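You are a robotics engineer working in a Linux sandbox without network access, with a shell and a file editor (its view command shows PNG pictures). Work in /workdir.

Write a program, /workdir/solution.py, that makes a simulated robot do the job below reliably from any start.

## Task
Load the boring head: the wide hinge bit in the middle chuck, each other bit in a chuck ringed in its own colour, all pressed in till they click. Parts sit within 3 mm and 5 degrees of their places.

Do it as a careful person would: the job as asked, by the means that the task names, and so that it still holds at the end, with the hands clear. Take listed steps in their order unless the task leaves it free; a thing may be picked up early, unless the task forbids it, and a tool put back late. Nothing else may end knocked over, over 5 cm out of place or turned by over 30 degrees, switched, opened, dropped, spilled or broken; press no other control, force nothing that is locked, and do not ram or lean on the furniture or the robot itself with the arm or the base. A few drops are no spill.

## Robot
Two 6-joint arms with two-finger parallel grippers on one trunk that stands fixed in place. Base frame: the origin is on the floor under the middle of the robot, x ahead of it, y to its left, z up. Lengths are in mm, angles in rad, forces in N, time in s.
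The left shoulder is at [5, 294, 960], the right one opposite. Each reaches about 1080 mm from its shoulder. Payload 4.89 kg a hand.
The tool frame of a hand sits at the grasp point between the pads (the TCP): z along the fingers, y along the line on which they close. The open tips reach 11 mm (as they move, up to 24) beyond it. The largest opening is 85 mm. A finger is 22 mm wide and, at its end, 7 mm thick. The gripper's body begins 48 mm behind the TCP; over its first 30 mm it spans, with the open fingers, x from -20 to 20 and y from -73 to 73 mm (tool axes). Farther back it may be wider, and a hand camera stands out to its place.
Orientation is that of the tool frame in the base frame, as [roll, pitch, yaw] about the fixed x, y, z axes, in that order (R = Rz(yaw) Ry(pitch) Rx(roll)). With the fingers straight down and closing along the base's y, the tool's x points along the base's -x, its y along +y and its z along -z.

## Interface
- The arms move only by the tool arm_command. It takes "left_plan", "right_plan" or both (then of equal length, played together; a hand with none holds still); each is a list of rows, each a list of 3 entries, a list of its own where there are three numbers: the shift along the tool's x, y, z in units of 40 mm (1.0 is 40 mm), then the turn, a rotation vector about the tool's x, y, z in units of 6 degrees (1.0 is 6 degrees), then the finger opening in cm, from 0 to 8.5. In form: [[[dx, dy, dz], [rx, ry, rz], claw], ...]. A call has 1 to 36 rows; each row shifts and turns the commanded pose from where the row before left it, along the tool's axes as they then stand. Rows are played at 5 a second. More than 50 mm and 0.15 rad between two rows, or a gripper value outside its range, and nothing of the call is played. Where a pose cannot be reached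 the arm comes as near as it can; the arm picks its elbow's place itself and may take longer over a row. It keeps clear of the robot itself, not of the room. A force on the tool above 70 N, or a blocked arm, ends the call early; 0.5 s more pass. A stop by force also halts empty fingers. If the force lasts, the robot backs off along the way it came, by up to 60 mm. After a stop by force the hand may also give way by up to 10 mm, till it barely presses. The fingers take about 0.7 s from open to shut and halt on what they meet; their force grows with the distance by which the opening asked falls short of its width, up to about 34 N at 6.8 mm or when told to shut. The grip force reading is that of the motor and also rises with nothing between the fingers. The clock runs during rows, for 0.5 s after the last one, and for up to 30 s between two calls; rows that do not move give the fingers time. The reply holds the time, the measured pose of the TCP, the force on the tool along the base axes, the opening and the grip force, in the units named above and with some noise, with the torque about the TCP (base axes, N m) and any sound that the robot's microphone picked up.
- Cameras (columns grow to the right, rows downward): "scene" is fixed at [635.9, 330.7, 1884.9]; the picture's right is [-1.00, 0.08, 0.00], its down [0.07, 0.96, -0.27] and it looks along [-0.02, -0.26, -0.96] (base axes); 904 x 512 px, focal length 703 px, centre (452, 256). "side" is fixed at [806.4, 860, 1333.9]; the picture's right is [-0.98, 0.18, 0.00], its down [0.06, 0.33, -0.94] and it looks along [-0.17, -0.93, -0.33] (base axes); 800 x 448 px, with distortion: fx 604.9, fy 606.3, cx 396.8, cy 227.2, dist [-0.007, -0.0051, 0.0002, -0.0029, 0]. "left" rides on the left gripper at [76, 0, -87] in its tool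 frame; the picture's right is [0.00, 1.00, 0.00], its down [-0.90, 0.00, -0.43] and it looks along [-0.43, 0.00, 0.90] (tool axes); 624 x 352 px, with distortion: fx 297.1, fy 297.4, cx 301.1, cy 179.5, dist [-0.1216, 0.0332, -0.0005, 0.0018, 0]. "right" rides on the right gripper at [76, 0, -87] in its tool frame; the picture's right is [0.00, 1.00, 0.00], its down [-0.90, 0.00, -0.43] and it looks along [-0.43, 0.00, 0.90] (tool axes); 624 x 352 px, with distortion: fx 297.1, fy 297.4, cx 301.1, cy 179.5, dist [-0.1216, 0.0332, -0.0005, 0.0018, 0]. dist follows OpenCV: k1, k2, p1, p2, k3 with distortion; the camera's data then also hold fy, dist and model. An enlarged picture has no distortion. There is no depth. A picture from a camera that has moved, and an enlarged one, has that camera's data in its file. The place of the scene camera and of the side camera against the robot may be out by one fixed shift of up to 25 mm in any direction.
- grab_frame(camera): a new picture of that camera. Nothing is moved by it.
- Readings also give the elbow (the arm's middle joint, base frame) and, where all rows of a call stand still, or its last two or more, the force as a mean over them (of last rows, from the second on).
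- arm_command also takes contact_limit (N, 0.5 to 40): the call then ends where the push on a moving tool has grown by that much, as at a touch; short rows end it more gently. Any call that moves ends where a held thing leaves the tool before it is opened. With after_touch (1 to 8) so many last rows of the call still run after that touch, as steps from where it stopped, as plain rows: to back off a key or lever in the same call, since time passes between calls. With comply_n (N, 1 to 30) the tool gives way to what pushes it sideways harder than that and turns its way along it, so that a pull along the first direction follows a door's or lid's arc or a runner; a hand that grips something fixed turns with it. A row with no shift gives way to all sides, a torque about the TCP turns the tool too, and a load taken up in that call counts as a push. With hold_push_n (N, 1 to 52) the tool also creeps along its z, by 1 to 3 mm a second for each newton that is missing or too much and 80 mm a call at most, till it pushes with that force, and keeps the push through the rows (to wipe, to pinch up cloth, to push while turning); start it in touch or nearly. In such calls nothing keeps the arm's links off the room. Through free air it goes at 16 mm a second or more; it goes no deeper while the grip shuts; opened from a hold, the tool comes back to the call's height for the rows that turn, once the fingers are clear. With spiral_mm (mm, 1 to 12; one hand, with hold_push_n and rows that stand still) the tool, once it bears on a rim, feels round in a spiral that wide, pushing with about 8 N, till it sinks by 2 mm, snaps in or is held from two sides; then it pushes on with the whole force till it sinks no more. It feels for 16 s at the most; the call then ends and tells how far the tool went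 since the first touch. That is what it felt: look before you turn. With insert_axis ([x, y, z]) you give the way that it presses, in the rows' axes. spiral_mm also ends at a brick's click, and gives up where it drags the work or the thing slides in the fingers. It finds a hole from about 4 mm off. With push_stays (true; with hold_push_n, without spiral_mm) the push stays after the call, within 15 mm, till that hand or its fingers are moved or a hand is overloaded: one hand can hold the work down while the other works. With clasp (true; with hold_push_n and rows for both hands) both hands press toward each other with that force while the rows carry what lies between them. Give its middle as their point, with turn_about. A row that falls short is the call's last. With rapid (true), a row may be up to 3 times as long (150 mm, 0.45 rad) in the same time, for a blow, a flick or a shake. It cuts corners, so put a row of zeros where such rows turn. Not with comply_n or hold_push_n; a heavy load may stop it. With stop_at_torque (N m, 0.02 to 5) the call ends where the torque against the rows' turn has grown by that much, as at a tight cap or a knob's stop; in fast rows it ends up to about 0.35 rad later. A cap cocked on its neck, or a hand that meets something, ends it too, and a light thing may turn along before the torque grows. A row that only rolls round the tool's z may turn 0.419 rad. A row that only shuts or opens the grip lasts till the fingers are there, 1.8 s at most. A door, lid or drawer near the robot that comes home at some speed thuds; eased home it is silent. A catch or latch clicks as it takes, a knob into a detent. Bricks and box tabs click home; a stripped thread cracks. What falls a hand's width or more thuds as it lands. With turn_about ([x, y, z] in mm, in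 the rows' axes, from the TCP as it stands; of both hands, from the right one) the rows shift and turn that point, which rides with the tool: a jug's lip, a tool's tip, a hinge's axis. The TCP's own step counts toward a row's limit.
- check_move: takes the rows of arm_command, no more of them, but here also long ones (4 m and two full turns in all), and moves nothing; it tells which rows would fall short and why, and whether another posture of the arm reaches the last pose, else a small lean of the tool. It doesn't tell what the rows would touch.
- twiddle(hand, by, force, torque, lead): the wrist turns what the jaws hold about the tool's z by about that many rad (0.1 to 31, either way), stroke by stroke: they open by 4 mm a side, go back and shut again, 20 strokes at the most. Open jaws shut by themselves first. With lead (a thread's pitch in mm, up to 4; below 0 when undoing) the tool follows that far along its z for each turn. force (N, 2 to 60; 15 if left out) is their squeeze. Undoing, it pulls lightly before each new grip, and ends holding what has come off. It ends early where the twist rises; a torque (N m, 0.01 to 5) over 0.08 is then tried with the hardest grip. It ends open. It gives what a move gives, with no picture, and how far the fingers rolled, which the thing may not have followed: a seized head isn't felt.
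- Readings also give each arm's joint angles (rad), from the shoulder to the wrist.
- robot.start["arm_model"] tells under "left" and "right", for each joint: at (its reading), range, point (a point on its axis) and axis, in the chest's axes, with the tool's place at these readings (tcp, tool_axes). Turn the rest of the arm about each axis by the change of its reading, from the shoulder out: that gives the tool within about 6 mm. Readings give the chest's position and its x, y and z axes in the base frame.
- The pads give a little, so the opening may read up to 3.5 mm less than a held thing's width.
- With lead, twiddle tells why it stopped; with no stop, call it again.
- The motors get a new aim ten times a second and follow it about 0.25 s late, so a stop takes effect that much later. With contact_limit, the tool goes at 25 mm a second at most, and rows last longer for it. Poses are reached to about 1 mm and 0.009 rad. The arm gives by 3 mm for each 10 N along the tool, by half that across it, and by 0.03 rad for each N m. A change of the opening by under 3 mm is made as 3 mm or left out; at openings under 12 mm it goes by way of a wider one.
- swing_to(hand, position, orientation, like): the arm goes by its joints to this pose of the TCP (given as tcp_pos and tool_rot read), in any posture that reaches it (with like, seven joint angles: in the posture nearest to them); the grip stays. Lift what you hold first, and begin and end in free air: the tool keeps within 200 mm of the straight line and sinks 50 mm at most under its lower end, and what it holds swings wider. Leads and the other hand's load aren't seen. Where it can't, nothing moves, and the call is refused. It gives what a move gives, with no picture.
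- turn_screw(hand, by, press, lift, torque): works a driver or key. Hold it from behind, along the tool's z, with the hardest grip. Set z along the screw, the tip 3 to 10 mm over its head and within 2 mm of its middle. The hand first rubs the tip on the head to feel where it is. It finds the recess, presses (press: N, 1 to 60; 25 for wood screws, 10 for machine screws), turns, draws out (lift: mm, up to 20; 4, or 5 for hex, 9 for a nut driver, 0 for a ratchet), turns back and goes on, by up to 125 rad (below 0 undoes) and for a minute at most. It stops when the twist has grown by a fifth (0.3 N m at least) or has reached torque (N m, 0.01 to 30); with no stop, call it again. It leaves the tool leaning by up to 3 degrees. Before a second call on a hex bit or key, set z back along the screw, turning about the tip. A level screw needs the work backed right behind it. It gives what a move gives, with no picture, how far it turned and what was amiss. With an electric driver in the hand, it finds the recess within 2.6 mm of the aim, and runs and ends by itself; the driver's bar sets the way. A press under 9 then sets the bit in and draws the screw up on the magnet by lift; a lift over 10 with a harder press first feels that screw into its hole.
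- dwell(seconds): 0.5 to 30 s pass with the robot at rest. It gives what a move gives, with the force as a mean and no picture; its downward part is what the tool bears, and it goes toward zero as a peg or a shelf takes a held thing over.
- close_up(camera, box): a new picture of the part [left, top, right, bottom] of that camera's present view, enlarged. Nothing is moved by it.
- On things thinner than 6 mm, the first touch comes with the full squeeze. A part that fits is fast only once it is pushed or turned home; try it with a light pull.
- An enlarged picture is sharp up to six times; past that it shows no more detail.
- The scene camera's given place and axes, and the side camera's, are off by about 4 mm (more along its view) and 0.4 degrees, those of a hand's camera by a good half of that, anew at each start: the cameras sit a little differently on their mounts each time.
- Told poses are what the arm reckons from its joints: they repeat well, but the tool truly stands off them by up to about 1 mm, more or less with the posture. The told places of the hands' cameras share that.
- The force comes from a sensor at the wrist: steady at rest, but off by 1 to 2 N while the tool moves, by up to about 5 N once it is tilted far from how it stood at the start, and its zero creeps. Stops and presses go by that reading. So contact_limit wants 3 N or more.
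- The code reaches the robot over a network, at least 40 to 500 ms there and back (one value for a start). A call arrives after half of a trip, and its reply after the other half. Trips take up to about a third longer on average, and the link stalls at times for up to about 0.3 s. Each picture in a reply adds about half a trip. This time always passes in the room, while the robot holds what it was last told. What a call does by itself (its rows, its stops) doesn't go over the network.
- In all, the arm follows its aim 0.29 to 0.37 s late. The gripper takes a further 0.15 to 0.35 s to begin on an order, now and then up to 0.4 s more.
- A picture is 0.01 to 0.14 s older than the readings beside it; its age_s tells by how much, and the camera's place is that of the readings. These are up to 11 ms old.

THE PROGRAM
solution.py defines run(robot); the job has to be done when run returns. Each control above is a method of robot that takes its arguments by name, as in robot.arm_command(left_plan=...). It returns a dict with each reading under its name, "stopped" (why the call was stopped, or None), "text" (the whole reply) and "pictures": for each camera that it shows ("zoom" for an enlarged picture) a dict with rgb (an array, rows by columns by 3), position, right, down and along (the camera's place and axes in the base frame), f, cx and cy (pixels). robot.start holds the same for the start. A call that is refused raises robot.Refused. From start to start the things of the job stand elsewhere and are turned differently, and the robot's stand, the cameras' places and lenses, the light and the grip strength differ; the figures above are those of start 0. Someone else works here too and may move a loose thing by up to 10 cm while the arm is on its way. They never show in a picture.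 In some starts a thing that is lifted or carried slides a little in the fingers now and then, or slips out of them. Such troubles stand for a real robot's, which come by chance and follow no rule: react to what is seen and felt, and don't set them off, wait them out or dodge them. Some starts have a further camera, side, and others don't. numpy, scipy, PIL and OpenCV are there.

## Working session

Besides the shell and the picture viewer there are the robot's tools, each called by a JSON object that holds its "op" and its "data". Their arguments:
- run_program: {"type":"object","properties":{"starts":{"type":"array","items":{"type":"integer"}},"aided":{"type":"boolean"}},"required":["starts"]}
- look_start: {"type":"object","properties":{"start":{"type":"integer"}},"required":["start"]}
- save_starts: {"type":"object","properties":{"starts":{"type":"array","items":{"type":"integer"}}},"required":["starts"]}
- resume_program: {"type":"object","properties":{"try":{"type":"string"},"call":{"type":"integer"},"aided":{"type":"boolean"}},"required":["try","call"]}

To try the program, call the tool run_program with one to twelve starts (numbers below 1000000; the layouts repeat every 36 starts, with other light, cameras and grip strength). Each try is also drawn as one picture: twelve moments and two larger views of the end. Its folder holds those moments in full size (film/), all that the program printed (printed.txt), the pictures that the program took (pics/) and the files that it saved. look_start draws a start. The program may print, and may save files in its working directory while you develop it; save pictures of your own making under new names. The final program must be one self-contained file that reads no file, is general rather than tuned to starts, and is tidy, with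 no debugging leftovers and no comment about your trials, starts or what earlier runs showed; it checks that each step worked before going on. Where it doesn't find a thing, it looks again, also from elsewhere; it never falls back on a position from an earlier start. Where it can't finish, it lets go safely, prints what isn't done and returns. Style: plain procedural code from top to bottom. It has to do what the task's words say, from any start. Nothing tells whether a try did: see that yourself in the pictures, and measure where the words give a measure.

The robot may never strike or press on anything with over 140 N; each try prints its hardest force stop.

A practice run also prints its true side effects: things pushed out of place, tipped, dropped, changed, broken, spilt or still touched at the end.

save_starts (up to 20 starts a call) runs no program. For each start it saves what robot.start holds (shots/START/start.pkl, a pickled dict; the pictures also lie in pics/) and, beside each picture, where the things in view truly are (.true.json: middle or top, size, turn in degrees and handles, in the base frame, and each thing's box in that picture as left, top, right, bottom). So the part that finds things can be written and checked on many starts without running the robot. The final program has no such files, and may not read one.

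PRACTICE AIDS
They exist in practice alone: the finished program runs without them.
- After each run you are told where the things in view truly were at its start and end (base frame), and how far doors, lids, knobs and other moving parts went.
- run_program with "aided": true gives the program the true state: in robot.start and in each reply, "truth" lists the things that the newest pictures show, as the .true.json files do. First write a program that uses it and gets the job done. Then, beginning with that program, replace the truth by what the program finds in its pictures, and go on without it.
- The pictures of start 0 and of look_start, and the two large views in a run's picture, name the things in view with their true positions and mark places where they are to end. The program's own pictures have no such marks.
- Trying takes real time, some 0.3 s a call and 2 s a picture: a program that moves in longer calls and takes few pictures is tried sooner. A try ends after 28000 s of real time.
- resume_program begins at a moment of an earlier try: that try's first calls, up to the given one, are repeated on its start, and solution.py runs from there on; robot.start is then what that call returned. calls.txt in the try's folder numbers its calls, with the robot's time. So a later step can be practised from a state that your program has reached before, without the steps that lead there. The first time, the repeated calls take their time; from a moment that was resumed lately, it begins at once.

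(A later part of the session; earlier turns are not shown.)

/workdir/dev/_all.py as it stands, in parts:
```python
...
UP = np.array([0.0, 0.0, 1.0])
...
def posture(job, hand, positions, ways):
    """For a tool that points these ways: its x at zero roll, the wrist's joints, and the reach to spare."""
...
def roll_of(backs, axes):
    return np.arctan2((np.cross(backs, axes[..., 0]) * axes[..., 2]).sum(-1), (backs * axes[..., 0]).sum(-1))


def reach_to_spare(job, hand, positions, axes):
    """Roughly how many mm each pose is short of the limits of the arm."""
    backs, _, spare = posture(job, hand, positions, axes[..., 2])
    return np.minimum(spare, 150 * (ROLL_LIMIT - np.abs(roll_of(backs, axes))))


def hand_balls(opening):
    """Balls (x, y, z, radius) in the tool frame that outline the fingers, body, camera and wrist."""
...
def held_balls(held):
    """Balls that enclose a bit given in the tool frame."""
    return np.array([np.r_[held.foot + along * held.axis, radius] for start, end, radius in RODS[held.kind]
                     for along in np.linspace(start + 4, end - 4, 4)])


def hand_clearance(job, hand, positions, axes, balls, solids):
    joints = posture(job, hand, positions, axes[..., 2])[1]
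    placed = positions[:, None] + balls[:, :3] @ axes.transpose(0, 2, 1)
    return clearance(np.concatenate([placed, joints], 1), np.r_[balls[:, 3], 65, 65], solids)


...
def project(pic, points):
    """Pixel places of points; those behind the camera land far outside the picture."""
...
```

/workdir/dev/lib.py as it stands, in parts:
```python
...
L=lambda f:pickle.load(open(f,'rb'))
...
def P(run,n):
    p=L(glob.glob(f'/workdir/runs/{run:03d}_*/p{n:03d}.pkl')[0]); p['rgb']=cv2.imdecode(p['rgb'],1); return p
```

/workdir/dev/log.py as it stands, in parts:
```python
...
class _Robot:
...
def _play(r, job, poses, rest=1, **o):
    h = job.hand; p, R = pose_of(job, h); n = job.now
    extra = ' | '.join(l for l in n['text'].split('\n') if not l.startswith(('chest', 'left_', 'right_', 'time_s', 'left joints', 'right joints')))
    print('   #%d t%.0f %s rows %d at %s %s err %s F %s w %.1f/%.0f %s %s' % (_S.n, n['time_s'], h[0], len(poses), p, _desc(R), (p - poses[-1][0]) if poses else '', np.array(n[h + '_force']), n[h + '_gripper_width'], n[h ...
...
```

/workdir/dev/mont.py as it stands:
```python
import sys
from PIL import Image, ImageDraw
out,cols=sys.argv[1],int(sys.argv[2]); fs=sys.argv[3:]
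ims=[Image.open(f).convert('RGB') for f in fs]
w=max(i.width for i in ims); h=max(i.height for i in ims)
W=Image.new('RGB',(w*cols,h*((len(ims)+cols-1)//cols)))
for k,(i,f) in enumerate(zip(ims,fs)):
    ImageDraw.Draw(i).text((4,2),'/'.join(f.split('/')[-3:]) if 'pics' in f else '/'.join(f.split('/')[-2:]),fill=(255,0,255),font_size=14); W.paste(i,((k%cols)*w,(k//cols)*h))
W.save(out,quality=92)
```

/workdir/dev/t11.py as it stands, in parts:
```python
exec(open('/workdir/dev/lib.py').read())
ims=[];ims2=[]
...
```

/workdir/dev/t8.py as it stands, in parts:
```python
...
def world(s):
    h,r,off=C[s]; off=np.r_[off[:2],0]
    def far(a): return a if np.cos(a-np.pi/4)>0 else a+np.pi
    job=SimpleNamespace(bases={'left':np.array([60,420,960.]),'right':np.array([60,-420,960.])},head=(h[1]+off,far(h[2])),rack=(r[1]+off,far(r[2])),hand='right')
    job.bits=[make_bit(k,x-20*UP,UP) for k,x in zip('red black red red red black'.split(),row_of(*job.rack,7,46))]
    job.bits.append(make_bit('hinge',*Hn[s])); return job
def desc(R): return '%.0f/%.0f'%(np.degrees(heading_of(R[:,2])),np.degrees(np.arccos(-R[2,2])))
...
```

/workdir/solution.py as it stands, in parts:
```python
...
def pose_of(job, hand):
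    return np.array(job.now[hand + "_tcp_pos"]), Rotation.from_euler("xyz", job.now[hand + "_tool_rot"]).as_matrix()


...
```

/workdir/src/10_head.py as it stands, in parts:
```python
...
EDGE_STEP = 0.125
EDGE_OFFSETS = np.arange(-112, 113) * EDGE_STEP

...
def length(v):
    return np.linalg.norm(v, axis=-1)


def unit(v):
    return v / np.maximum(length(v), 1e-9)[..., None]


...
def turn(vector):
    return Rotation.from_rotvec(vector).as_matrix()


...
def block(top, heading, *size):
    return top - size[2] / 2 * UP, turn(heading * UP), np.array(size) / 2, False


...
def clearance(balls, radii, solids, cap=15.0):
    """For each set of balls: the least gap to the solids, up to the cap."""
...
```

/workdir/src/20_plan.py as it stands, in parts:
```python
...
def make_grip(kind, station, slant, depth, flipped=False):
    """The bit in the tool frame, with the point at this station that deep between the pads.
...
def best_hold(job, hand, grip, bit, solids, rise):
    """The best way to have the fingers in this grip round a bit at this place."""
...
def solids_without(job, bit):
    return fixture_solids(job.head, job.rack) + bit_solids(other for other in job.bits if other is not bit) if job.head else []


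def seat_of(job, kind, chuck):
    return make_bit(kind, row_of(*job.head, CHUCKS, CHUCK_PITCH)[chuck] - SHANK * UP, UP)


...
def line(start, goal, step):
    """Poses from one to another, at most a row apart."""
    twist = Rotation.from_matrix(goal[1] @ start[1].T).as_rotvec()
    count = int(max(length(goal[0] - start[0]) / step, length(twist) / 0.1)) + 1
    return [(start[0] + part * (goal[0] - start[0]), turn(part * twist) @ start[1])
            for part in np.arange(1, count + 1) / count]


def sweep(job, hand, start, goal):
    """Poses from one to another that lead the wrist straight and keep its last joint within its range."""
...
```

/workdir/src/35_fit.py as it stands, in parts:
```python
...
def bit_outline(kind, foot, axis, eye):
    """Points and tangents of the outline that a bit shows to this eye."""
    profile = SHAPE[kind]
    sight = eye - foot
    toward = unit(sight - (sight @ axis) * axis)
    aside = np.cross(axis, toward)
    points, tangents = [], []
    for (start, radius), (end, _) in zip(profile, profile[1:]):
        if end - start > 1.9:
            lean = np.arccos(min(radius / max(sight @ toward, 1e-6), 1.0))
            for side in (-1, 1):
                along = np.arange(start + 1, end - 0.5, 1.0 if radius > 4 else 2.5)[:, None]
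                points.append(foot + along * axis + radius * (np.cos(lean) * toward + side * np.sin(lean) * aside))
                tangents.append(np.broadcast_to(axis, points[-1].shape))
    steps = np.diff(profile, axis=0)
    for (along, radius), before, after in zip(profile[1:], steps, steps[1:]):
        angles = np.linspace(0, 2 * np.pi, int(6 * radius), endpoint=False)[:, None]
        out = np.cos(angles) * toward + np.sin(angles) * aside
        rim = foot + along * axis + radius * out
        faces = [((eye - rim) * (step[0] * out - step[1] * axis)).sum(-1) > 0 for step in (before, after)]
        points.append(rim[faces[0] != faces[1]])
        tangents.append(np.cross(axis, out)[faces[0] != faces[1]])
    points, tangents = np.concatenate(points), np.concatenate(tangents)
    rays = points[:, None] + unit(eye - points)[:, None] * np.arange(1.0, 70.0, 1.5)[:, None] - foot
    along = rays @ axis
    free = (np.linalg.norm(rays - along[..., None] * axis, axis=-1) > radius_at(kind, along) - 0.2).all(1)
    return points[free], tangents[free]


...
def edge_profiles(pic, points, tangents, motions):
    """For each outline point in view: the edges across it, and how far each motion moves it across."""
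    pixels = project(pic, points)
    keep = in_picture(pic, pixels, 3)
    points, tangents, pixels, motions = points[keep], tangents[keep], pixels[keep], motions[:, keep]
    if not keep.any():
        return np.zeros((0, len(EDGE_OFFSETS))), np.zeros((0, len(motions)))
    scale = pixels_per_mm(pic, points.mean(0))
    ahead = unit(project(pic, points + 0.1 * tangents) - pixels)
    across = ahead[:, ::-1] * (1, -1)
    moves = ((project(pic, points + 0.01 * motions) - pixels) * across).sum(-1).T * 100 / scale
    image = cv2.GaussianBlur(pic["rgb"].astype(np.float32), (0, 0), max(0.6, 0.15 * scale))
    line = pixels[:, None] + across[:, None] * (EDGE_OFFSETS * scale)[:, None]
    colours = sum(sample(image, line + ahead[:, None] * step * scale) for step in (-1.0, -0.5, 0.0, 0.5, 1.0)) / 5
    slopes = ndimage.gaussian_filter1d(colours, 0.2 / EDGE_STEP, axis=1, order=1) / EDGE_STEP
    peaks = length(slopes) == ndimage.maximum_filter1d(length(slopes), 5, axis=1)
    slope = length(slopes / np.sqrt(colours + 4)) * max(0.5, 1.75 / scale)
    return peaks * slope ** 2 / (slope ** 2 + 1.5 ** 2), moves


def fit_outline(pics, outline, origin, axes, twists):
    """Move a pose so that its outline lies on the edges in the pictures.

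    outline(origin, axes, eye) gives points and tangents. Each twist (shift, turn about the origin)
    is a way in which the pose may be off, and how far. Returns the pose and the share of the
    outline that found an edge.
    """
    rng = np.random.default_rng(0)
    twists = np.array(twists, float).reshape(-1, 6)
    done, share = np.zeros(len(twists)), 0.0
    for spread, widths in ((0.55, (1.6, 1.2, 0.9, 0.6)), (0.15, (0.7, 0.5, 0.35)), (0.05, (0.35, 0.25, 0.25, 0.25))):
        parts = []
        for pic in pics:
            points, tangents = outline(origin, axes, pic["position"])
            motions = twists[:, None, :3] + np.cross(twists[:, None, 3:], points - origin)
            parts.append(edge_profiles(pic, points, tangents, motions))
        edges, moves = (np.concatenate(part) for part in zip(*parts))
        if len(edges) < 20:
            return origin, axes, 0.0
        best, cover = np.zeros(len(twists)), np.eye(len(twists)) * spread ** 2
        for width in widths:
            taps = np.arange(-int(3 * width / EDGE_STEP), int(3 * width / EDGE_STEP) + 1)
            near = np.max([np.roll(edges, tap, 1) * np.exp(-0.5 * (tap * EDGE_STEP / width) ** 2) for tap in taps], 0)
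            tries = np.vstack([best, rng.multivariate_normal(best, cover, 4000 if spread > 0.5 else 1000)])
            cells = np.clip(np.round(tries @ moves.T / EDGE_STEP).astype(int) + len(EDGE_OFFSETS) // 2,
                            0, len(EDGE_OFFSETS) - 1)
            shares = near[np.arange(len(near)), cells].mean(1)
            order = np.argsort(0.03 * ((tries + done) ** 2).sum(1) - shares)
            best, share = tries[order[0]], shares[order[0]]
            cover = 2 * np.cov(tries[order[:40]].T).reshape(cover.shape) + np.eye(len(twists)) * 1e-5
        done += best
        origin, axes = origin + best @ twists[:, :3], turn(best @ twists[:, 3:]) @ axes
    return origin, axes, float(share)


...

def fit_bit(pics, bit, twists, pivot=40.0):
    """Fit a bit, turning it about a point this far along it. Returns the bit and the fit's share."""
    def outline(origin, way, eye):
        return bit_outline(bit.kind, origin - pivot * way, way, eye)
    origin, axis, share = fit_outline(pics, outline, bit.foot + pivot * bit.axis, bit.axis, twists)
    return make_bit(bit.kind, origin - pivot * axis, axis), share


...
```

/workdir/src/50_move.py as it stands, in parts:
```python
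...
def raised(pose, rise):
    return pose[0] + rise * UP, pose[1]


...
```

```bash
cd /workdir; python3 dev/mont.py dev/m.jpg 3 runs/010_start3/f011.jpg runs/010_start3/f022.jpg runs/010_start3/f035.jpg runs/010_start2/f011.jpg runs/010_start2/f014.jpg runs/010_start2/f041.jpg runs/010_start4/f011.jpg runs/010_start4/f052.jpg runs/010_start4/f145.jpg; cat dev/e4.py; cat dev/base.py | head -60
```

```text
def brief(h):
    r=S.r
    print('   ',' | '.join(l for l in r['text'].split('\n') if not l.startswith(('chest','left' if h=='right' else 'right',h+'_elbow',h+' joints',h+'_joint'))).replace(h+'_',''))
def tr(i=None):
    print('      truth',[(t['name'][:5],t['centre'],t['tilt']) for t in S.robot.grab_frame(camera='side').get('truth') if t['centre'][2]>965])
def go(h,p,R,claw,step=30,still=0,**kw):
    p0,R0=S.cmd
    rs=rows(p0,R0,np.array(p,float),R,claw,step)+[[[0,0,0],[0,0,0],claw/10]]*still
    S.r=S.robot.arm_command(**{h+'_plan':rs},**kw); S.cmd=(np.array(p,float),R)
    if S.r['stopped']: S.cmd=pose(S.r,h)
    print('go',np.round(p,1)); brief(h)
def run(robot):
    init(robot); h='right'; S.cmd=pose(S.r,h)
    side=robot.start['pictures']['side']
    u=unit([1,1,0]); v=unit([-1,1,0])
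    M=np.array([855.9,-7.1,987])
    R=toolR(45,38)
    cases=[([716,-24],6,34,(2.5,0)),([745,12],5,34,(0,3)),([773,48],4,56,(2.5,0)),([802,84],2,56,(-2,2))]
    for n,(b,c,s,off) in enumerate(cases):
        B=np.array([*b,910.+s]); G=B-R[:,2]*(17 if s<40 else 15)
        go(h,G+[0,0,80],R,35); go(h,G,R,35,step=15,still=1); go(h,G,R,0,still=4)
        go(h,G+[0,0,30],R,0,step=10); go(h,G+[0,0,95],R,0)
        C=M+u*32*(c-3); T=G-B+C+[0,0,s]+u*off[0]+v*off[1]
        go(h,T+[0,0,18],R,0); go(h,T+[0,0,3],R,0,still=1); tr()
        f=snap(h,'b%d'%n); zoom(h,'b%dz'%n,f,C+[0,0,30],250)
        S.r=robot.arm_command(right_plan=[[[0,0,0],[0,0,0],0]]*5,hold_push_n=24,spiral_mm=5,insert_axis=list(R.T@[0,0,-1.])); brief(h); tr()
        zoom('side','b%ds'%n,side,C+[0,0,25],133)
        S.r=robot.arm_command(right_plan=[[[0,0,0],[0,0,0],0]]*2); brief(h)
        S.r=robot.arm_command(right_plan=[[[0,0,0],[0,0,0],3.5]]*4); brief(h); tr()
        S.cmd=pose(S.r,h)
        go(h,S.cmd[0]+[0,0,60],R,35)
import numpy as np, cv2, pickle, time
from scipy.spatial.transform import Rotation as Rot
def unit(v):
    v=np.asarray(v,float); return v/np.linalg.norm(v)
def pose(r,h):
    return np.array(r[h+'_tcp_pos'],float), Rot.from_euler('xyz',r[h+'_tool_rot']).as_matrix()
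def toolR(az,tilt,flip=False):
    "tool pointing down, leaning by tilt toward azimuth az (deg); camera on the rear side unless flip"
    a,t=np.radians(az),np.radians(tilt)
    d=np.array([np.cos(a),np.sin(a),0])
    z=d*np.sin(t)+np.array([0,0,-np.cos(t)]); y=np.array([-np.sin(a),np.cos(a),0])
    if flip: y=-y
    return np.stack([np.cross(y,z),y,z],1)
def rows(p0,R0,p1,R1,claw,step=30,astep=.12):
    rv=Rot.from_matrix(R0.T@R1).as_rotvec()
    n=int(max(1,np.ceil(np.linalg.norm(p1-p0)/step),np.ceil(np.linalg.norm(rv)/astep)))
    out=[];R=R0
    for i in range(n):
        out.append([list(R.T@(p1-p0)/n/40),list(np.degrees(rv/n)/6),claw/10])
        R=R@Rot.from_rotvec(rv/n).as_matrix()
    return out
class S: pass
def init(robot):
    S.robot=robot; S.r=robot.start; S.claw={'left':85,'right':85}; S.n=0
def say(r):
    print('   ',' | '.join(l for l in r['text'].split('\n') if 'chest' not in l and 'elbow' not in l))
def move(h,p,R=None,claw=None,step=30,astep=.12,still=0,v=True,**kw):
    p0,R0=pose(S.r,h)
    if R is None: R=R0
    if claw is not None: S.claw[h]=claw
    rs=rows(p0,R0,np.array(p,float),R,S.claw[h],step,astep)+[[[0,0,0],[0,0,0],S.claw[h]/10]]*still
    t=time.time()
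    for i in range(0,len(rs),36):
        S.r=S.robot.arm_command(**{h+'_plan':rs[i:i+36]},**kw)
        if S.r['stopped']: break
    p1,R1=pose(S.r,h)
    if v: print('move',h,np.round(p,1),'err',np.round(p1-p,1),np.round(Rot.from_matrix(R1@R.T).as_rotvec(),3),'F',S.r[h+'_force'],'w',S.r[h+'_gripper_width'],S.r[h+'_finger_force'],S.r['stopped'],'t',S.r['time_s'],list(S.r.get('pictures',{})))
    return S.r
def snap(cam,name,box=None):
    r=S.robot.grab_frame(camera=cam) if box is None else S.robot.close_up(camera=cam,box=list(box))
    p=r['pictures'][cam if box is None else 'zoom']
    pickle.dump(dict(p,reading={k:v for k,v in r.items() if k!='pictures'}),open(name+'.pkl','wb'))
    cv2.imwrite(name+'.png',p['rgb'][...,::-1])
    return p
def project(p,P):
    d=np.asarray(P,float)-p['position']; a=d@p['along']; x=d@p['right']/a; y=d@p['down']/a
    if 'dist' in p:
        k1,k2,p1,p2,k3=p['dist']; r2=x*x+y*y; k=1+k1*r2+k2*r2*r2+k3*r2**3
        x,y=x*k+2*p1*x*y+p2*(r2+2*x*x), y*k+p1*(r2+2*y*y)+2*p2*x*y
    return np.stack([x*p['f']+p['cx'],y*p.get('fy',p['f'])+p['cy']],-1)
def zoom(cam,name,full,P,w):
    u,v=project(full,P); H,W=full['rgb'].shape[:2]; h=w*H/W
    u=np.clip(u,w/2,W-w/2); v=np.clip(v,h/2,H-h/2)
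    return snap(cam,name,[int(round(x)) for x in (u-w/2,v-h/2,u+w/2,v+h/2)])
```

View /workdir/dev/m.jpg

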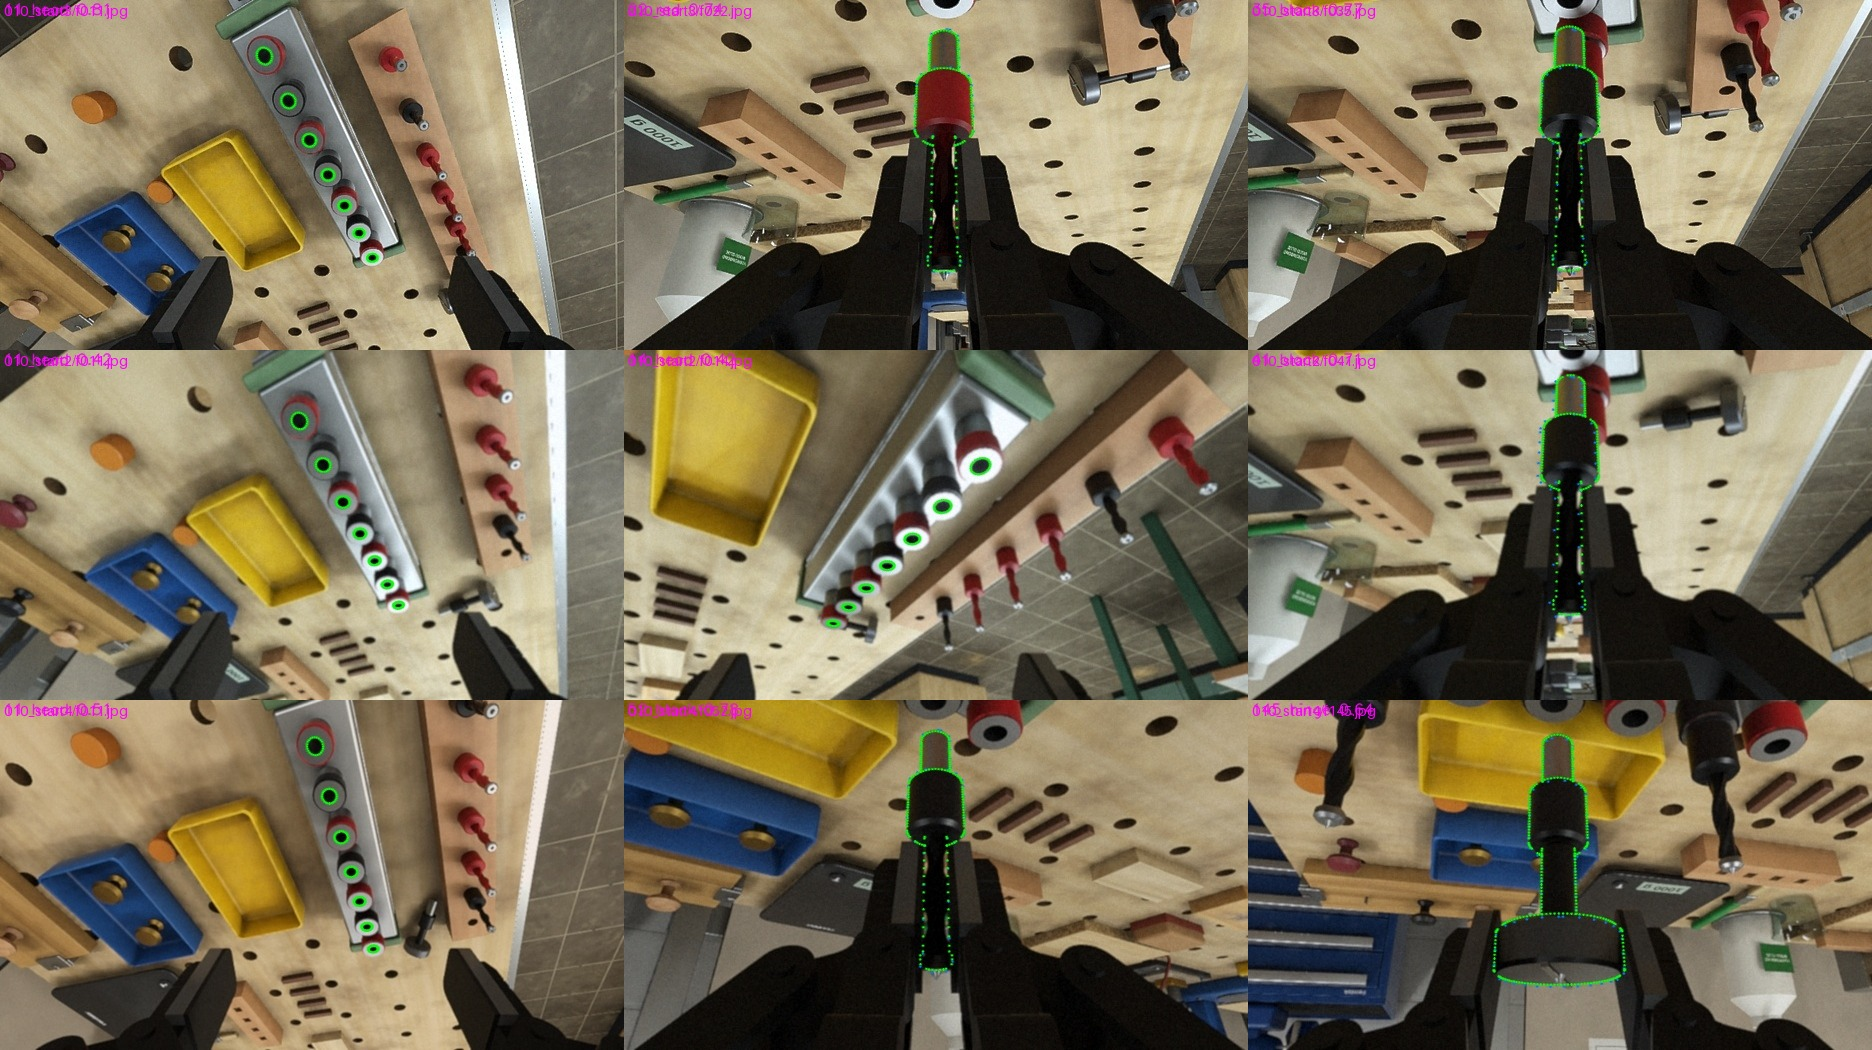

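```bash
cd /workdir; cat > dev/exp.sh <<'E'
#!/bin/bash
cd /workdir; cat src/*.py dev/log.py > solution.py
cat >> solution.py <<'F'

def xjob(robot, hand, opening):
    r = _Robot(robot); st = robot.start
    job = SimpleNamespace(robot=r, now=st, hand=hand, grip=None, head=None, rack=None, bits=[], seated={}, openings={hand: opening}, cameras={}, offsets={})
    return job
def tr(job):
    print('      truth',[(t['name'][:5],t['centre'],t['tilt']) for t in job.robot.grab_frame(camera=job.hand).get('truth') if t['centre'][2]>965])
def step(job, d, R=None, rest=3, n=1, **o):
    "relative step from the commanded pose"
    R = pose_of(job, job.hand)[1]
    plan = [[(R.T @ np.array(d, float) / 40 / n).tolist(), [0, 0, 0], job.openings[job.hand] / 10]] * n + [[[0, 0, 0], [0, 0, 0], job.openings[job.hand] / 10]] * rest
    job.now = job.robot.arm_command(**{job.hand + '_plan': plan}, **o); _play(None, job, [], **o); print('        torque', job.now[job.hand + '_torque'])
F
cat $1 >> solution.py
E
chmod +x dev/exp.sh; cat > dev/e5.py <<'E'
def run(robot):
    job = xjob(robot, 'right', 0.0)
    step(job, [0,0,0]); tr(job)
    for d in [4,4,4,2,2,2,2,2,2,2,2,2,2,2,2,2,2]:
        step(job, [0,0,-d])
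        if job.now['right_force'][2] > 50 or 'snap' in job.now['text']: break
    tr(job)
E
dev/exp.sh dev/e5.py
```

```text
(no output)
```

{"op": "resume_program", "data": {"try": "010_start3", "call": 37, "aided": true}}

```text
start 3: the program ran to its end; ended at 117 s after 20 calls; force stops 0; side effects: head bit is still touched; picture: runs/011_start3/film.png
truly, at the start (base frame, mm): red dowel bit middle [711.0, 113.0, 949.0], turned -43.0 degrees; black dowel bit middle [616.0, 12.0, 949.0], turned -43.0 degrees; red dowel bit middle [679.0, 79.0, 949.0], turned -43.0 degrees; hinge bit middle [816.0, 210.0, 912.0], turned 174.0 degrees; red dowel bit middle [585.0, -22.0, 949.0], turned -43.0 degrees; black dowel bit middle [742.0, 146.0, 949.0], turned -43.0 degrees; red dowel bit middle [648.0, 45.0, 949.0], turned -43.0 degrees; bit block middle [679.0, 79.0, 915.0], turned -133.0 degrees; bench dog middle [720.0, -265.0, 898.0], turned -45.0 degrees
truly, at the end (base frame, mm): red dowel bit middle [711.0, 113.0, 949.0], turned -43.0 degrees; black dowel bit middle [723.0, 2.0, 1011.0], turned -33.0 degrees; red dowel bit middle [679.0, 79.0, 949.0], turned -43.0 degrees; hinge bit middle [816.0, 210.0, 912.0], turned 174.0 degrees; red dowel bit middle [746.0, 25.0, 1007.0], turned -43.0 degrees; black dowel bit middle [742.0, 146.0, 949.0], turned -43.0 degrees; red dowel bit middle [648.0, 45.0, 949.0], turned -43.0 degrees; bit block middle [679.0, 79.0, 915.0], turned -133.0 degrees; yellow parts tray middle [778.0, -113.0, 917.0], turned 45.0 degrees; bench dog middle [788.0, -197.0, 898.0], turned -45.0 degrees; walnut peg middle [930.0, 18.0, 905.0], turned 43.0 degrees; walnut peg middle [955.0, 42.0, 905.0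], turned 43.0 degrees; bench dog middle [720.0, -265.0, 898.0], turned -45.0 degrees; brass knob middle [919.0, -190.0, 918.0], turned -35.0 degrees; walnut peg middle [979.0, 67.0, 905.0], turned 43.0 degrees; brass knob middle [870.0, -240.0, 918.0], turned 161.0 degrees
   #1 t88 r rows 0 at [ 716.8   -2.  1058.6] az35/t32 err  F [ 0.3 -0.2 -0.5] w 7.1/38  
        torque [0.01, 0.09, 0.06]
      truth [('black', [722.0, 2.0, 1030.0], 1), ('red d', [746.0, 25.0, 1007.0], 1)]
   #3 t90 r rows 0 at [ 716.9   -1.8 1054.6] az35/t32 err  F [1.  0.3 0.5] w 7.1/38  
        torque [0.0, 0.08, 0.04]
   #4 t92 r rows 0 at [ 717.2   -1.9 1050.6] az35/t32 err  F [2.4 2.1 0.4] w 7.1/37  
        torque [0.03, -0.01, 0.02]
   #5 t94 r rows 0 at [ 717.2   -2.  1048.5] az35/t32 err  F [3.2 2.  3.7] w 7.1/38  
        torque [0.13, -0.08, 0.06]
   #6 t95 r rows 0 at [ 717.1   -1.9 1047.7] az35/t32 err  F [1.9 0.9 5.6] w 7.1/38  
        torque [0.03, 0.04, 0.06]
   #7 t97 r rows 0 at [ 717.2   -2.1 1044. ] az35/t32 err  F [2.8 2.6 2.6] w 7.1/38  
        torque [0.12, -0.17, 0.0]
   #8 t98 r rows 0 at [ 717.3   -2.1 1042.1] az35/t32 err  F [2.7 2.6 3.9] w 7.1/38  
        torque [0.11, -0.19, -0.01]
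   #9 t100 r rows 0 at [ 717.3   -2.1 1042.1] az35/t32 err  F [2.4 2.5 7.1] w 7.1/37  
        torque [0.11, -0.19, -0.01]
   #10 t102 r rows 0 at [ 717.1   -2.2 1042. ] az35/t32 err  F [ 2.5  2.6 10.4] w 7.1/37  
        torque [0.1, -0.19, -0.01]
   #11 t103 r rows 0 at [ 717.    -2.3 1041.9] az35/t32 err  F [ 2.2  2.5 13.6] w 7.1/38  
        torque [0.15, -0.23, -0.01]
   #12 t105 r rows 0 at [ 716.9   -2.3 1041.7] az35/t33 err  F [ 2.5  2.3 16.7] w 7.1/37  
        torque [0.17, -0.19, 0.0]
   #13 t107 r rows 0 at [ 716.7   -2.4 1041.5] az35/t33 err  F [ 2.5  2.2 19.9] w 7.1/38  
        torque [0.17, -0.17, 0.01]
   #14 t108 r rows 0 at [ 716.6   -2.4 1041.3] az35/t33 err  F [ 2.2  2.2 21.5] w 7.1/37  
        torque [0.17, -0.18, 0.01]
   #15 t110 r rows 0 at [ 716.6   -2.3 1041.1] az35/t33 err  F [ 2.1  2.1 24.7] w 7.1/38  
        torque [0.15, -0.13, 0.01]
   #16 t112 r rows 0 at [ 716.5   -2.3 1040.8] az35/t33 err  F [ 2.   2.3 28.2] w 7.1/38  
        torque [0.14, -0.12, -0.01]
   #17 t113 r rows 0 at [ 716.4   -2.3 1040.6] az35/t33 err  F [ 2.1  2.5 30. ] w 7.1/38  
        torque [0.12, -0.14, -0.03]
   #18 t115 r rows 0 at [ 716.5   -2.6 1039.4] az35/t33 err  F [ 3.3  3.  32. ] w 7.1/38  
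        torque [0.1, -0.06, 0.01]
   #19 t116 r rows 0 at [ 716.5   -2.4 1037.9] az35/t33 err  F [ 3.3  2.7 33.7] w 7.1/38  
        torque [0.15, -0.06, 0.03]
      truth [('black', [723.0, 2.0, 1011.0], 3), ('red d', [746.0, 25.0, 1007.0], 1)]
```

```bash
cd /workdir; cat > dev/e5.py <<'E'
def run(robot):
    job = xjob(robot, 'right', 0.0)
    step(job, [0,0,-19], n=5); tr(job)
    job.openings['right'] = 14; step(job, [0,0,0]); tr(job)
    job.openings['right'] = 0; step(job, [0,0,0]); tr(job)
    for d in [4,2,2,2,2,2,2,2,2,2,2,2,2,2,2,2,2,2,2]:
        step(job, [0,0,-d])
        if job.now['right_force'][2] > 55 or 'snap' in job.now['text']: break
    tr(job)
E
dev/exp.sh dev/e5.py
```

```text
(no output)
```

{"op": "resume_program", "data": {"try": "010_start3", "call": 37, "aided": true}}

```text
start 3: the program ran to its end; ended at 106 s after 14 calls; force stops 0; side effects: head bit is still touched; picture: runs/012_start3/film.png
truly, at the start (base frame, mm): red dowel bit middle [711.0, 113.0, 949.0], turned -43.0 degrees; black dowel bit middle [616.0, 12.0, 949.0], turned -43.0 degrees; red dowel bit middle [679.0, 79.0, 949.0], turned -43.0 degrees; hinge bit middle [816.0, 210.0, 912.0], turned 174.0 degrees; red dowel bit middle [585.0, -22.0, 949.0], turned -43.0 degrees; black dowel bit middle [742.0, 146.0, 949.0], turned -43.0 degrees; red dowel bit middle [648.0, 45.0, 949.0], turned -43.0 degrees; bit block middle [679.0, 79.0, 915.0], turned -133.0 degrees; bench dog middle [720.0, -265.0, 898.0], turned -45.0 degrees
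truly, at the end (base frame, mm): red dowel bit middle [711.0, 113.0, 949.0], turned -43.0 degrees; black dowel bit middle [723.0, 2.0, 1007.0], turned -33.0 degrees; red dowel bit middle [679.0, 79.0, 949.0], turned -43.0 degrees; hinge bit middle [816.0, 210.0, 912.0], turned 174.0 degrees; red dowel bit middle [746.0, 25.0, 1007.0], turned -43.0 degrees; black dowel bit middle [742.0, 146.0, 949.0], turned -43.0 degrees; red dowel bit middle [648.0, 45.0, 949.0], turned -43.0 degrees; bit block middle [679.0, 79.0, 915.0], turned -133.0 degrees; yellow parts tray middle [778.0, -113.0, 917.0], turned 45.0 degrees; bench dog middle [788.0, -197.0, 898.0], turned -45.0 degrees; walnut peg middle [930.0, 18.0, 905.0], turned 43.0 degrees; walnut peg middle [955.0, 42.0, 905.0], turned 43.0 degrees; bench dog middle [720.0, -265.0, 898.0], turned -45.0 degrees; brass knob middle [919.0, -190.0, 918.0], turned -35.0 degrees; walnut peg middle [979.0, 67.0, 905.0], turned 43.0 degrees; brass knob middle [870.0, -240.0, 918.0], turned 161.0 degrees
   #1 t89 r rows 0 at [ 717.2   -2.  1042.2] az35/t32 err  F [3.1 2.3 5.1] w 7.1/38  
        torque [0.14, -0.13, 0.05]
      truth [('black', [723.0, 2.0, 1014.0], 2), ('red d', [746.0, 25.0, 1007.0], 1)]
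   #3 t92 r rows 0 at [ 717.2   -2.  1042.3] az35/t32 err  F [0.2 0.  0.3] w 14.3/0  
        torque [-0.01, 0.08, 0.05]
      truth [('black', [723.0, 2.0, 1014.0], 2), ('red d', [746.0, 25.0, 1007.0], 1)]
   #5 t94 r rows 0 at [ 717.2   -2.  1042.2] az35/t32 err  F [0.2 0.1 0.1] w 7.1/38  
        torque [-0.01, 0.06, 0.04]
      truth [('black', [723.0, 2.0, 1014.0], 2), ('red d', [746.0, 25.0, 1007.0], 1)]
   #7 t96 r rows 0 at [ 717.1   -2.1 1041.5] az35/t32 err  F [ 3.1  2.1 11.2] w 7.1/38  
        torque [0.14, -0.16, 0.04]
   #8 t97 r rows 0 at [ 717.1   -2.1 1041. ] az35/t32 err  F [ 2.5  2.2 12.6] w 7.1/37  
        torque [0.15, -0.13, 0.04]
   #9 t99 r rows 0 at [ 717.2   -2.2 1040.4] az35/t32 err  F [ 2.2  2.1 16.4] w 7.1/38  
        torque [0.15, -0.11, 0.03]
   #10 t101 r rows 0 at [ 717.2   -2.2 1040.1] az35/t32 err  F [ 2.5  2.  18.2] w 7.1/38  
        torque [0.18, -0.09, 0.05]
   #11 t102 r rows 0 at [ 717.1   -2.2 1039.6] az35/t32 err  F [ 2.1  1.9 21.4] w 7.1/38  
        torque [0.17, -0.1, 0.03]
   #12 t104 r rows 0 at [ 717.1   -2.2 1039.3] az35/t33 err  F [ 2.2  2.1 23.3] w 7.1/38  
        torque [0.13, -0.05, 0.03]
   #13 t106 r rows 0 at [ 717.5   -1.7 1035. ] az35/t33 err  F [ 3.7  2.8 19.6] w 7.1/38  heard: snap
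        torque [0.24, -0.08, 0.08]
      truth [('black', [723.0, 2.0, 1007.0], 2), ('red d', [746.0, 25.0, 1007.0], 1)]
```

```bash
cd /workdir; grep -n "HEAD\|RACK" runs/010_start1/printed.txt | cut -c1-200; cat > dev/t12.py <<'E'
__name__='x'; exec(open('/workdir/dev/t8.py').read())
job=world(1)
for i,c in [(0,6),(1,5),(2,4),(3,2),(5,1),(4,0)]:
    b=job.bits[i]; st=seat_of(job,b.kind,c); b.foot,b.axis=st.foot,st.axis
job.bits.pop()
g=make_grip('hinge',72,40,10); p=P(10,108) if 0 else None
import glob
p=L('runs/010_start1/p108.pkl'); start=(np.array([880.3,187.1,946.6]),p['pose'][1])
S=solids_without(job,None); hold=best_hold(job,'left',g,seat_of(job,'hinge',3),S,45); goal=raised(hold.pose,40)
print(hold.merit,goal[0],desc(goal[1]))
balls=np.vstack([hand_balls(35),held_balls(g.held)])
for a in (start,goal): print(reach_to_spare(job,'left',a[0][None],a[1][None]), roll_of(posture(job,'left',a[0][None],a[1][None][...,2])[0],a[1][None]))
for height in (1090,1120,1150):
  for backing in (0,1):
    first, last = ((p + max(height - p[2], 0) * (UP - backing * axes[:, 2] * (1, 1, 0)), axes) for p, axes in (start, goal))
    path=line(start, first, 25)+sweep(job,'left',first,last)+line(last,goal,20)
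    positions, axes = map(np.array, zip(*path))
    print(height,backing,hand_clearance(job,'left',positions,axes,balls,S).round(),reach_to_spare(job,'left',positions,axes).round())
E
python3 dev/t12.py
```

```text
11:HEAD (array([750. , -41.4, 988.2]), np.float64(0.7854313243446125)) ['red', 'black', 'red', 'hinge', 'red', 'black', 'red'] {'scene': array([-3. ,  5.7, -3.4]), 'right': array([-0.7,  0.3,  0.7]), 
13:RACK (array([680. ,  63.6, 931.2]), np.float64(0.8203047484373349)) [('red', array([585.9, -37.4, 911.2])), ('black', array([617.3,  -3.7, 911.2])), ('red', array([648.7,  29.9, 911.2])), ('red', a
-3.815696830823116 [ 743.69  -47.22 1089.06] 30/40
[45.96] [-1.27]
[88.68] [-1.02]
1090 0 [ 15.  15.  15.  15.  15.  15.  15.  15.  15.  15.  10.  -0.  -8.  -8. -10.  -7.  -2. -10.  -6.  -6.  -2.  15.  15.] [40. 33. 25. 17.  8. -2. 13. 26. 37. 47. 55. 63. 70. 75. 80. 85. 88. 91. 93. 93. 92. 88. 89.]
1090 1 [15. 15. 15. 15. 15. 15. 15. 15. 15. 15. 15. 15. 15. 15. 15. 15. 11.  4.  4. -2.  1. -4. 15. 15.] [ 39.  31.  23.  13.   4.  -7. -18.   2.  19.  34.  47.  58.  68.  77.  84.  90.  95.  98. 100. 101.  99.  95.  88.  89.]
1120 0 [15. 15. 15. 15. 15. 15. 15. 15. 15. 15. 15. 15. 15. 13.  9.  8.  6. -1. -3.  5. -5.  4. 15. 15. 15.] [ 39.  32.  24.  15.   6.  -4. -15.  -0.  12.  23.  33.  42.  49.  56.  61.  66.  71.  75.  78.  80.  80.  79.  76.  83.  89.]
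1120 1 [15. 15. 15. 15. 15. 15. 15. 15. 15. 15. 15. 15. 15. 15. 15. 15. 15. 15. 15. 14.  7. 11.  3. 15.  5. 10. 15.] [ 39.  32.  24.  16.   7.  -3. -13. -24. -35. -14.   5.  22.  36.  49.  60.  69.  77.  84.  89.  93.  95.  95.  92.  87.  81.  85.  89.]
1150 0 [15. 15. 15. 15. 15. 15. 15. 15. 15. 15. 15. 15. 15. 15. 15. 15. 15. 15. 15. 15. 15. 15. 15. 15. 15. 15. 15. 15. 15.] [ 40.  33.  26.  18.  10.   1.  -8. -18. -28. -14.  -2.   9.  19.  27.  34.  41.  47.  52.  56.  60.  63.  66.  67.  66.  63.  70.  76.  83.  89.]
1150 1 [15. 15. 15. 15. 15. 15. 15. 15. 15. 15. 15. 15. 15. 15. 15. 15. 15. 15. 15. 15. 15. 15. 15. 15. 15. 15.  7.  5. 10. 15.] [ 39.  31.  23.  14.   4.  -6. -17. -29. -41. -54. -32. -11.   8.  24.  38.  50.  61.  69.  77.  82.  86.  88.  87.  83.  78.  71.  76.  81.  85.  89.]
```

```bash
cd /workdir; python3 - <<'E'
s=open('src/35_fit.py').read()
s=s.replace('''                tangents.append(np.broadcast_to(axis, points[-1].shape))''','''                tangents.append(np.broadcast_to(side * axis, points[-1].shape))''')
s=s.replace('''        tangents.append(np.cross(axis, out)[faces[0] != faces[1]])''','''        tangents.append((np.cross(axis, out) * np.where(faces[0], -1, 1)[:, None])[faces[0] != faces[1]])''')
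s=s.replace('''    return peaks * slope ** 2 / (slope ** 2 + 1.5 ** 2), moves''','''    return peaks * slope ** 2 / (slope ** 2 + 1.5 ** 2), np.c_[moves, np.full(len(moves), BLOOM)]''')
s=s.replace('''np.zeros((0, len(motions)))''','''np.zeros((0, len(motions) + 1))''')
s=s.replace('''    done, share = np.zeros(len(twists)), 0.0''','''    count = len(twists) + 1
    done, share = np.zeros(count), 0.0''')
s=s.replace('''        best, cover = np.zeros(len(twists)), np.eye(len(twists)) * spread ** 2''','''        best, cover = np.zeros(count), np.eye(count) * spread ** 2''')
s=s.replace('''np.round(tries @ moves.T / EDGE_STEP)''','''np.round((tries @ moves.T + done[-1] * BLOOM) / EDGE_STEP)''')
s=s.replace('''.reshape(cover.shape) + np.eye(len(twists)) * 1e-5''',''' + np.eye(count) * 1e-5''')
s=s.replace('''        origin, axes = origin + best @ twists[:, :3], turn(best @ twists[:, 3:]) @ axes
''','''        origin, axes = origin + best[:-1] @ twists[:, :3], turn(best[:-1] @ twists[:, 3:]) @ axes
    global GROWN; GROWN = done[-1] * BLOOM
''')
s=s.replace('''def fit_bit(pics, bit, twists, pivot=40.0):
    """Fit a bit, turning it about a point this far along it. Returns the bit and the fit's share."""
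    def outline(origin, way, eye):
        return bit_outline(bit.kind, origin - pivot * way, way, eye)
''','''def unhidden(points, tangents, eye, solids):
    rays = points[:, None] + unit(eye - points)[:, None] * np.arange(1.0, 130.0, 4.0)[:, None]
    free = clearance(rays, 0, solids, 1.0) > -0.5
    return points[free], tangents[free]


def fit_bit(pics, bit, twists, solids=(), pivot=40.0):
    """Fit a bit, turning it about a point this far along it. Returns the bit and the fit's share."""
    def outline(origin, way, eye):
        return unhidden(*bit_outline(bit.kind, origin - pivot * way, way, eye), eye, solids)
''')
open('src/35_fit.py','w').write(s)
s=open('src/10_head.py').read()
s=s.replace('''EDGE_OFFSETS = np''','''BLOOM = 0.5
EDGE_OFFSETS = np''')
open('src/10_head.py','w').write(s)
E
cat > dev/t13.py <<'E'
exec(open('/workdir/dev/lib.py').read())
import os
# orientation check
p=L('runs/010_start3/p022.pkl'); b=L('runs/010_start3/b022.pkl')[3]; pts,tg=bit_outline(b.kind,b.foot,b.axis,p['position'])
px=project(p,pts); ah=unit(project(p,pts+.1*tg)-px); ac=ah[:,::-1]*(1,-1); im=cv2.resize(cv2.imdecode(p['rgb'],1),None,fx=2,fy=2)
for a,c in zip(px,ac): cv2.line(im,(a*2).astype(int).tolist(),(a*2+c*8).astype(int).tolist(),(0,255,0),1); cv2.circle(im,(a*2).astype(int).tolist(),1,(255,0,0),-1)
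cv2.imwrite('dev/m.jpg',im[...,::-1])
for d in ['010_start1','010_start2','010_start3','010_start4']:
  seen=0
  for f in sorted(glob.glob(f'runs/{d}/b*.pkl')):
    bit,tw,k,b,sh=L(f); p=L(f.replace('/b','/p')); p['rgb']=cv2.imdecode(p['rgb'],1)
    T=[t for t in p['truth'] if 'bit' in t['name'] and 'block' not in t['name']]; t=min(T,key=lambda t:length(b.foot+39.3*b.axis-t['centre']))
    rack=len(tw)==2
    if rack:
        seen+=1
        if seen>3: continue
    S=[block(bit.foot+20*UP,0.,100,100,60)] if rack else []
    out=[]
    for BLOOM in (1e-4,.5):
        b,sh=fit_bit([p],bit,tw,S,**k); out.append('sh %.2f g %5.2f err %s slope %.1f'%(sh,GROWN,np.round(b.foot+39.3*b.axis-t['centre'],1),np.degrees(np.arcsin(min(1,b.axis[2])))))
    print(d[-1],f[-7:-4],b.kind[:3],'rack' if rack else 'hand' if k else 'lie ',t['tilt'],'prior',np.round(bit.foot+39.3*bit.axis-t['centre'],1),' | '.join(out))
E
python3 dev/t13.py
```

```text
1 016 red rack 0 prior [-0.1 -0.4  1.5] sh 0.69 g  0.00 err [0.3 0.4 1.5] slope 90.0 | sh 0.74 g  0.11 err [0.1 0.4 1.5] slope 90.0
1 022 red hand 0 prior [0.6 0.9 1.3] sh 0.80 g  0.00 err [1.2 1.2 0.3] slope 89.4 | sh 0.83 g  0.10 err [0.7 1.  0.6] slope 89.5
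1 029 bla rack 0 prior [0.3 0.3 1.5] sh 0.71 g  0.00 err [0.9 0.9 1.5] slope 90.0 | sh 0.75 g  0.14 err [0.8 0.8 1.5] slope 90.0
1 035 bla hand 0 prior [0.2 0.3 1.1] sh 0.81 g  0.00 err [0.9 1.4 0.3] slope 89.0 | sh 0.80 g  0.10 err [-0.2  0.6  1.4] slope 89.2
1 042 red rack 0 prior [-0.3 -0.1  1.5] sh 0.67 g  0.00 err [0.1 0.6 1.5] slope 90.0 | sh 0.72 g  0.13 err [-0.1  0.6  1.5] slope 90.0
1 048 red hand 0 prior [1.1 1.3 0.8] sh 0.82 g  0.00 err [1.2 1.6 0.7] slope 89.8 | sh 0.83 g  0.02 err [1.2 1.7 0.6] slope 89.7
1 061 red hand 0 prior [0.4 0.5 0.7] sh 0.80 g  0.00 err [1.9 1.3 0.2] slope 89.6 | sh 0.80 g  0.14 err [1.4 1.1 0.6] slope 89.6
1 074 bla hand 1 prior [0.6 0.7 0.2] sh 0.79 g  0.00 err [0.7 1.  0.6] slope 89.8 | sh 0.80 g  0.00 err [0.9 1.1 0.5] slope 89.9
1 087 red hand 0 prior [0.6 0.5 0.7] sh 0.77 g  0.00 err [ 1.2  1.2 -0.1] slope 89.4 | sh 0.76 g  0.03 err [0.8 1.  0.1] slope 89.5
1 095 hin lie  84 prior [-1.5  1.6 -1.8] sh 0.60 g  0.00 err [ 1.   2.5 -2. ] slope 5.7 | sh 0.62 g  0.14 err [ 0.6  2.3 -1. ] slope 6.3
1 098 hin lie  84 prior [ 0.9  2.5 -1.8] sh 0.75 g  0.00 err [ 0.7  0.8 -1.2] slope 4.9 | sh 0.73 g  0.03 err [ 0.6  0.9 -1.2] slope 5.5
1 108 hin lie  80 prior [3.4 0.9 1.2] sh 0.79 g  0.00 err [ 1.   0.6 -1.2] slope 10.1 | sh 0.84 g  0.20 err [1.2 1.3 0.2] slope 10.5
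2 022 red rack 0 prior [-1.3  0.  -0.7] sh 0.61 g  0.00 err [ 0.7  1.6 -0.7] slope 90.0 | sh 0.64 g  0.07 err [ 0.6  1.6 -0.7] slope 90.0
2 028 red hand 0 prior [ 0.8  0.7 -1.7] sh 0.72 g -0.00 err [ 1.3  1.6 -1. ] slope 89.4 | sh 0.74 g  0.09 err [ 0.7  1.3 -0.6] slope 89.5
2 035 bla rack 0 prior [-1.4  0.1 -0.7] sh 0.66 g  0.00 err [ 1.   1.4 -0.7] slope 90.0 | sh 0.69 g  0.14 err [ 0.7  1.4 -0.7] slope 90.0
2 041 bla hand 0 prior [ 1.6  1.7 -1.2] sh 0.69 g  0.00 err [ 2.   3.  -1.9] slope 87.8 | sh 0.70 g -0.01 err [ 2.4  3.3 -2.1] slope 87.4
2 047 bla hand 2 prior [ 2.8  3.  -2. ] sh 0.66 g  0.00 err [ 3.3  2.9 -2.1] slope 89.2 | sh 0.65 g  0.05 err [ 3.3  2.9 -2.3] slope 89.5
2 053 bla hand 2 prior [ 3.2  2.9 -2.8] sh 0.67 g  0.00 err [ 3.6  2.9 -2.9] slope 89.3 | sh 0.66 g -0.03 err [ 3.5  2.9 -2.8] slope 89.5
2 059 bla hand 3 prior [ 4.1  2.5 -2.2] sh 0.69 g  0.00 err [ 4.   2.5 -2.2] slope 89.8 | sh 0.68 g -0.01 err [ 4.3  2.6 -2.4] slope 89.8
3 016 red rack 0 prior [ 2.  -0.4 -0.1] sh 0.64 g -0.00 err [ 0.9  0.5 -0.1] slope 90.0 | sh 0.66 g  0.08 err [ 0.7  0.5 -0.1] slope 90.0
3 022 red hand 0 prior [ 0.2 -0.4 -0.9] sh 0.76 g  0.00 err [ 1.  -0.1 -0.6] slope 88.9 | sh 0.75 g  0.08 err [ 0.3 -0.5 -0.2] slope 89.1
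3 029 bla rack 0 prior [ 2.9 -1.3 -0.1] sh 0.68 g -0.00 err [ 1.1 -0.2 -0.1] slope 90.0 | sh 0.69 g  0.09 err [ 1.3 -0.1 -0.1] slope 90.0
3 035 bla hand 0 prior [1.3 0.4 0.1] sh 0.77 g -0.00 err [ 1.6  0.4 -0.7] slope 88.6 | sh 0.78 g  0.01 err [ 1.6  0.5 -0.7] slope 88.3
3 041 bla hand 1 prior [ 1.3 -0.  -1.2] sh 0.76 g  0.00 err [ 1.3  0.3 -1.2] slope 89.8 | sh 0.77 g  0.03 err [ 1.2  0.3 -1.1] slope 89.5
3 047 bla hand 2 prior [ 2.1  1.3 -1.2] sh 0.79 g  0.00 err [ 2.1  0.8 -1.2] slope 89.9 | sh 0.79 g  0.04 err [ 2.   0.8 -1.3] slope 89.6
3 053 bla hand 1 prior [ 2.   0.8 -1.2] sh 0.78 g  0.00 err [ 2.2  1.3 -1.2] slope 89.4 | sh 0.78 g  0.05 err [ 1.7  1.  -0.9] slope 89.8
4 022 red rack 0 prior [3.3 1.5 0.5] sh 0.54 g  0.00 err [ 1.  -1.   0.5] slope 90.0 | sh 0.57 g  0.08 err [ 1.1 -0.9  0.5] slope 90.0
4 028 red rack 0 prior [3.3 1.5 0.5] sh 0.53 g -0.00 err [ 0.9 -1.   0.5] slope 90.0 | sh 0.58 g  0.10 err [ 0.9 -1.   0.5] slope 90.0
4 034 red rack 0 prior [3.3 1.5 0.5] sh 0.55 g -0.00 err [ 1.1 -1.1  0.5] slope 90.0 | sh 0.58 g  0.12 err [ 1.1 -1.   0.5] slope 90.0
4 052 bla hand 0 prior [ 1.8 -0.7 -0.4] sh 0.78 g -0.00 err [ 3.9 -1.1 -1.7] slope 89.5 | sh 0.78 g  0.00 err [ 4.3 -1.2 -1.7] slope 89.4
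4 101 bla hand 0 prior [ 1.9 -0.3 -0.8] sh 0.75 g  0.00 err [ 4.1 -1.5 -1.9] slope 89.4 | sh 0.76 g  0.09 err [ 3.7 -1.4 -1.6] slope 89.3
4 126 hin lie  80 prior [ 3.7 -1.6  0.2] sh 0.61 g  0.00 err [ 1.9  0.4 -1.8] slope 8.5 | sh 0.69 g  0.21 err [1.7 0.6 0.1] slope 9.4
4 129 hin lie  80 prior [ 1.9  0.5 -1. ] sh 0.68 g  0.00 err [ 0.7 -1.1 -1.8] slope 10.1 | sh 0.68 g  0.22 err [ 0.9 -1.1 -1.7] slope 8.5
4 139 hin lie  80 prior [-3.8 -0.8  0.2] sh 0.73 g -0.00 err [ 1.   0.1 -2.1] slope 9.9 | sh 0.80 g  0.19 err [ 0.9  0.8 -0.4] slope 10.5
4 145 hin hand 0 prior [ 2.8 -1.7  1.1] sh 0.65 g  0.00 err [ 2.3 -1.7  0.5] slope 89.7 | sh 0.70 g  0.17 err [ 1.5 -1.3  0.8] slope 89.8
```

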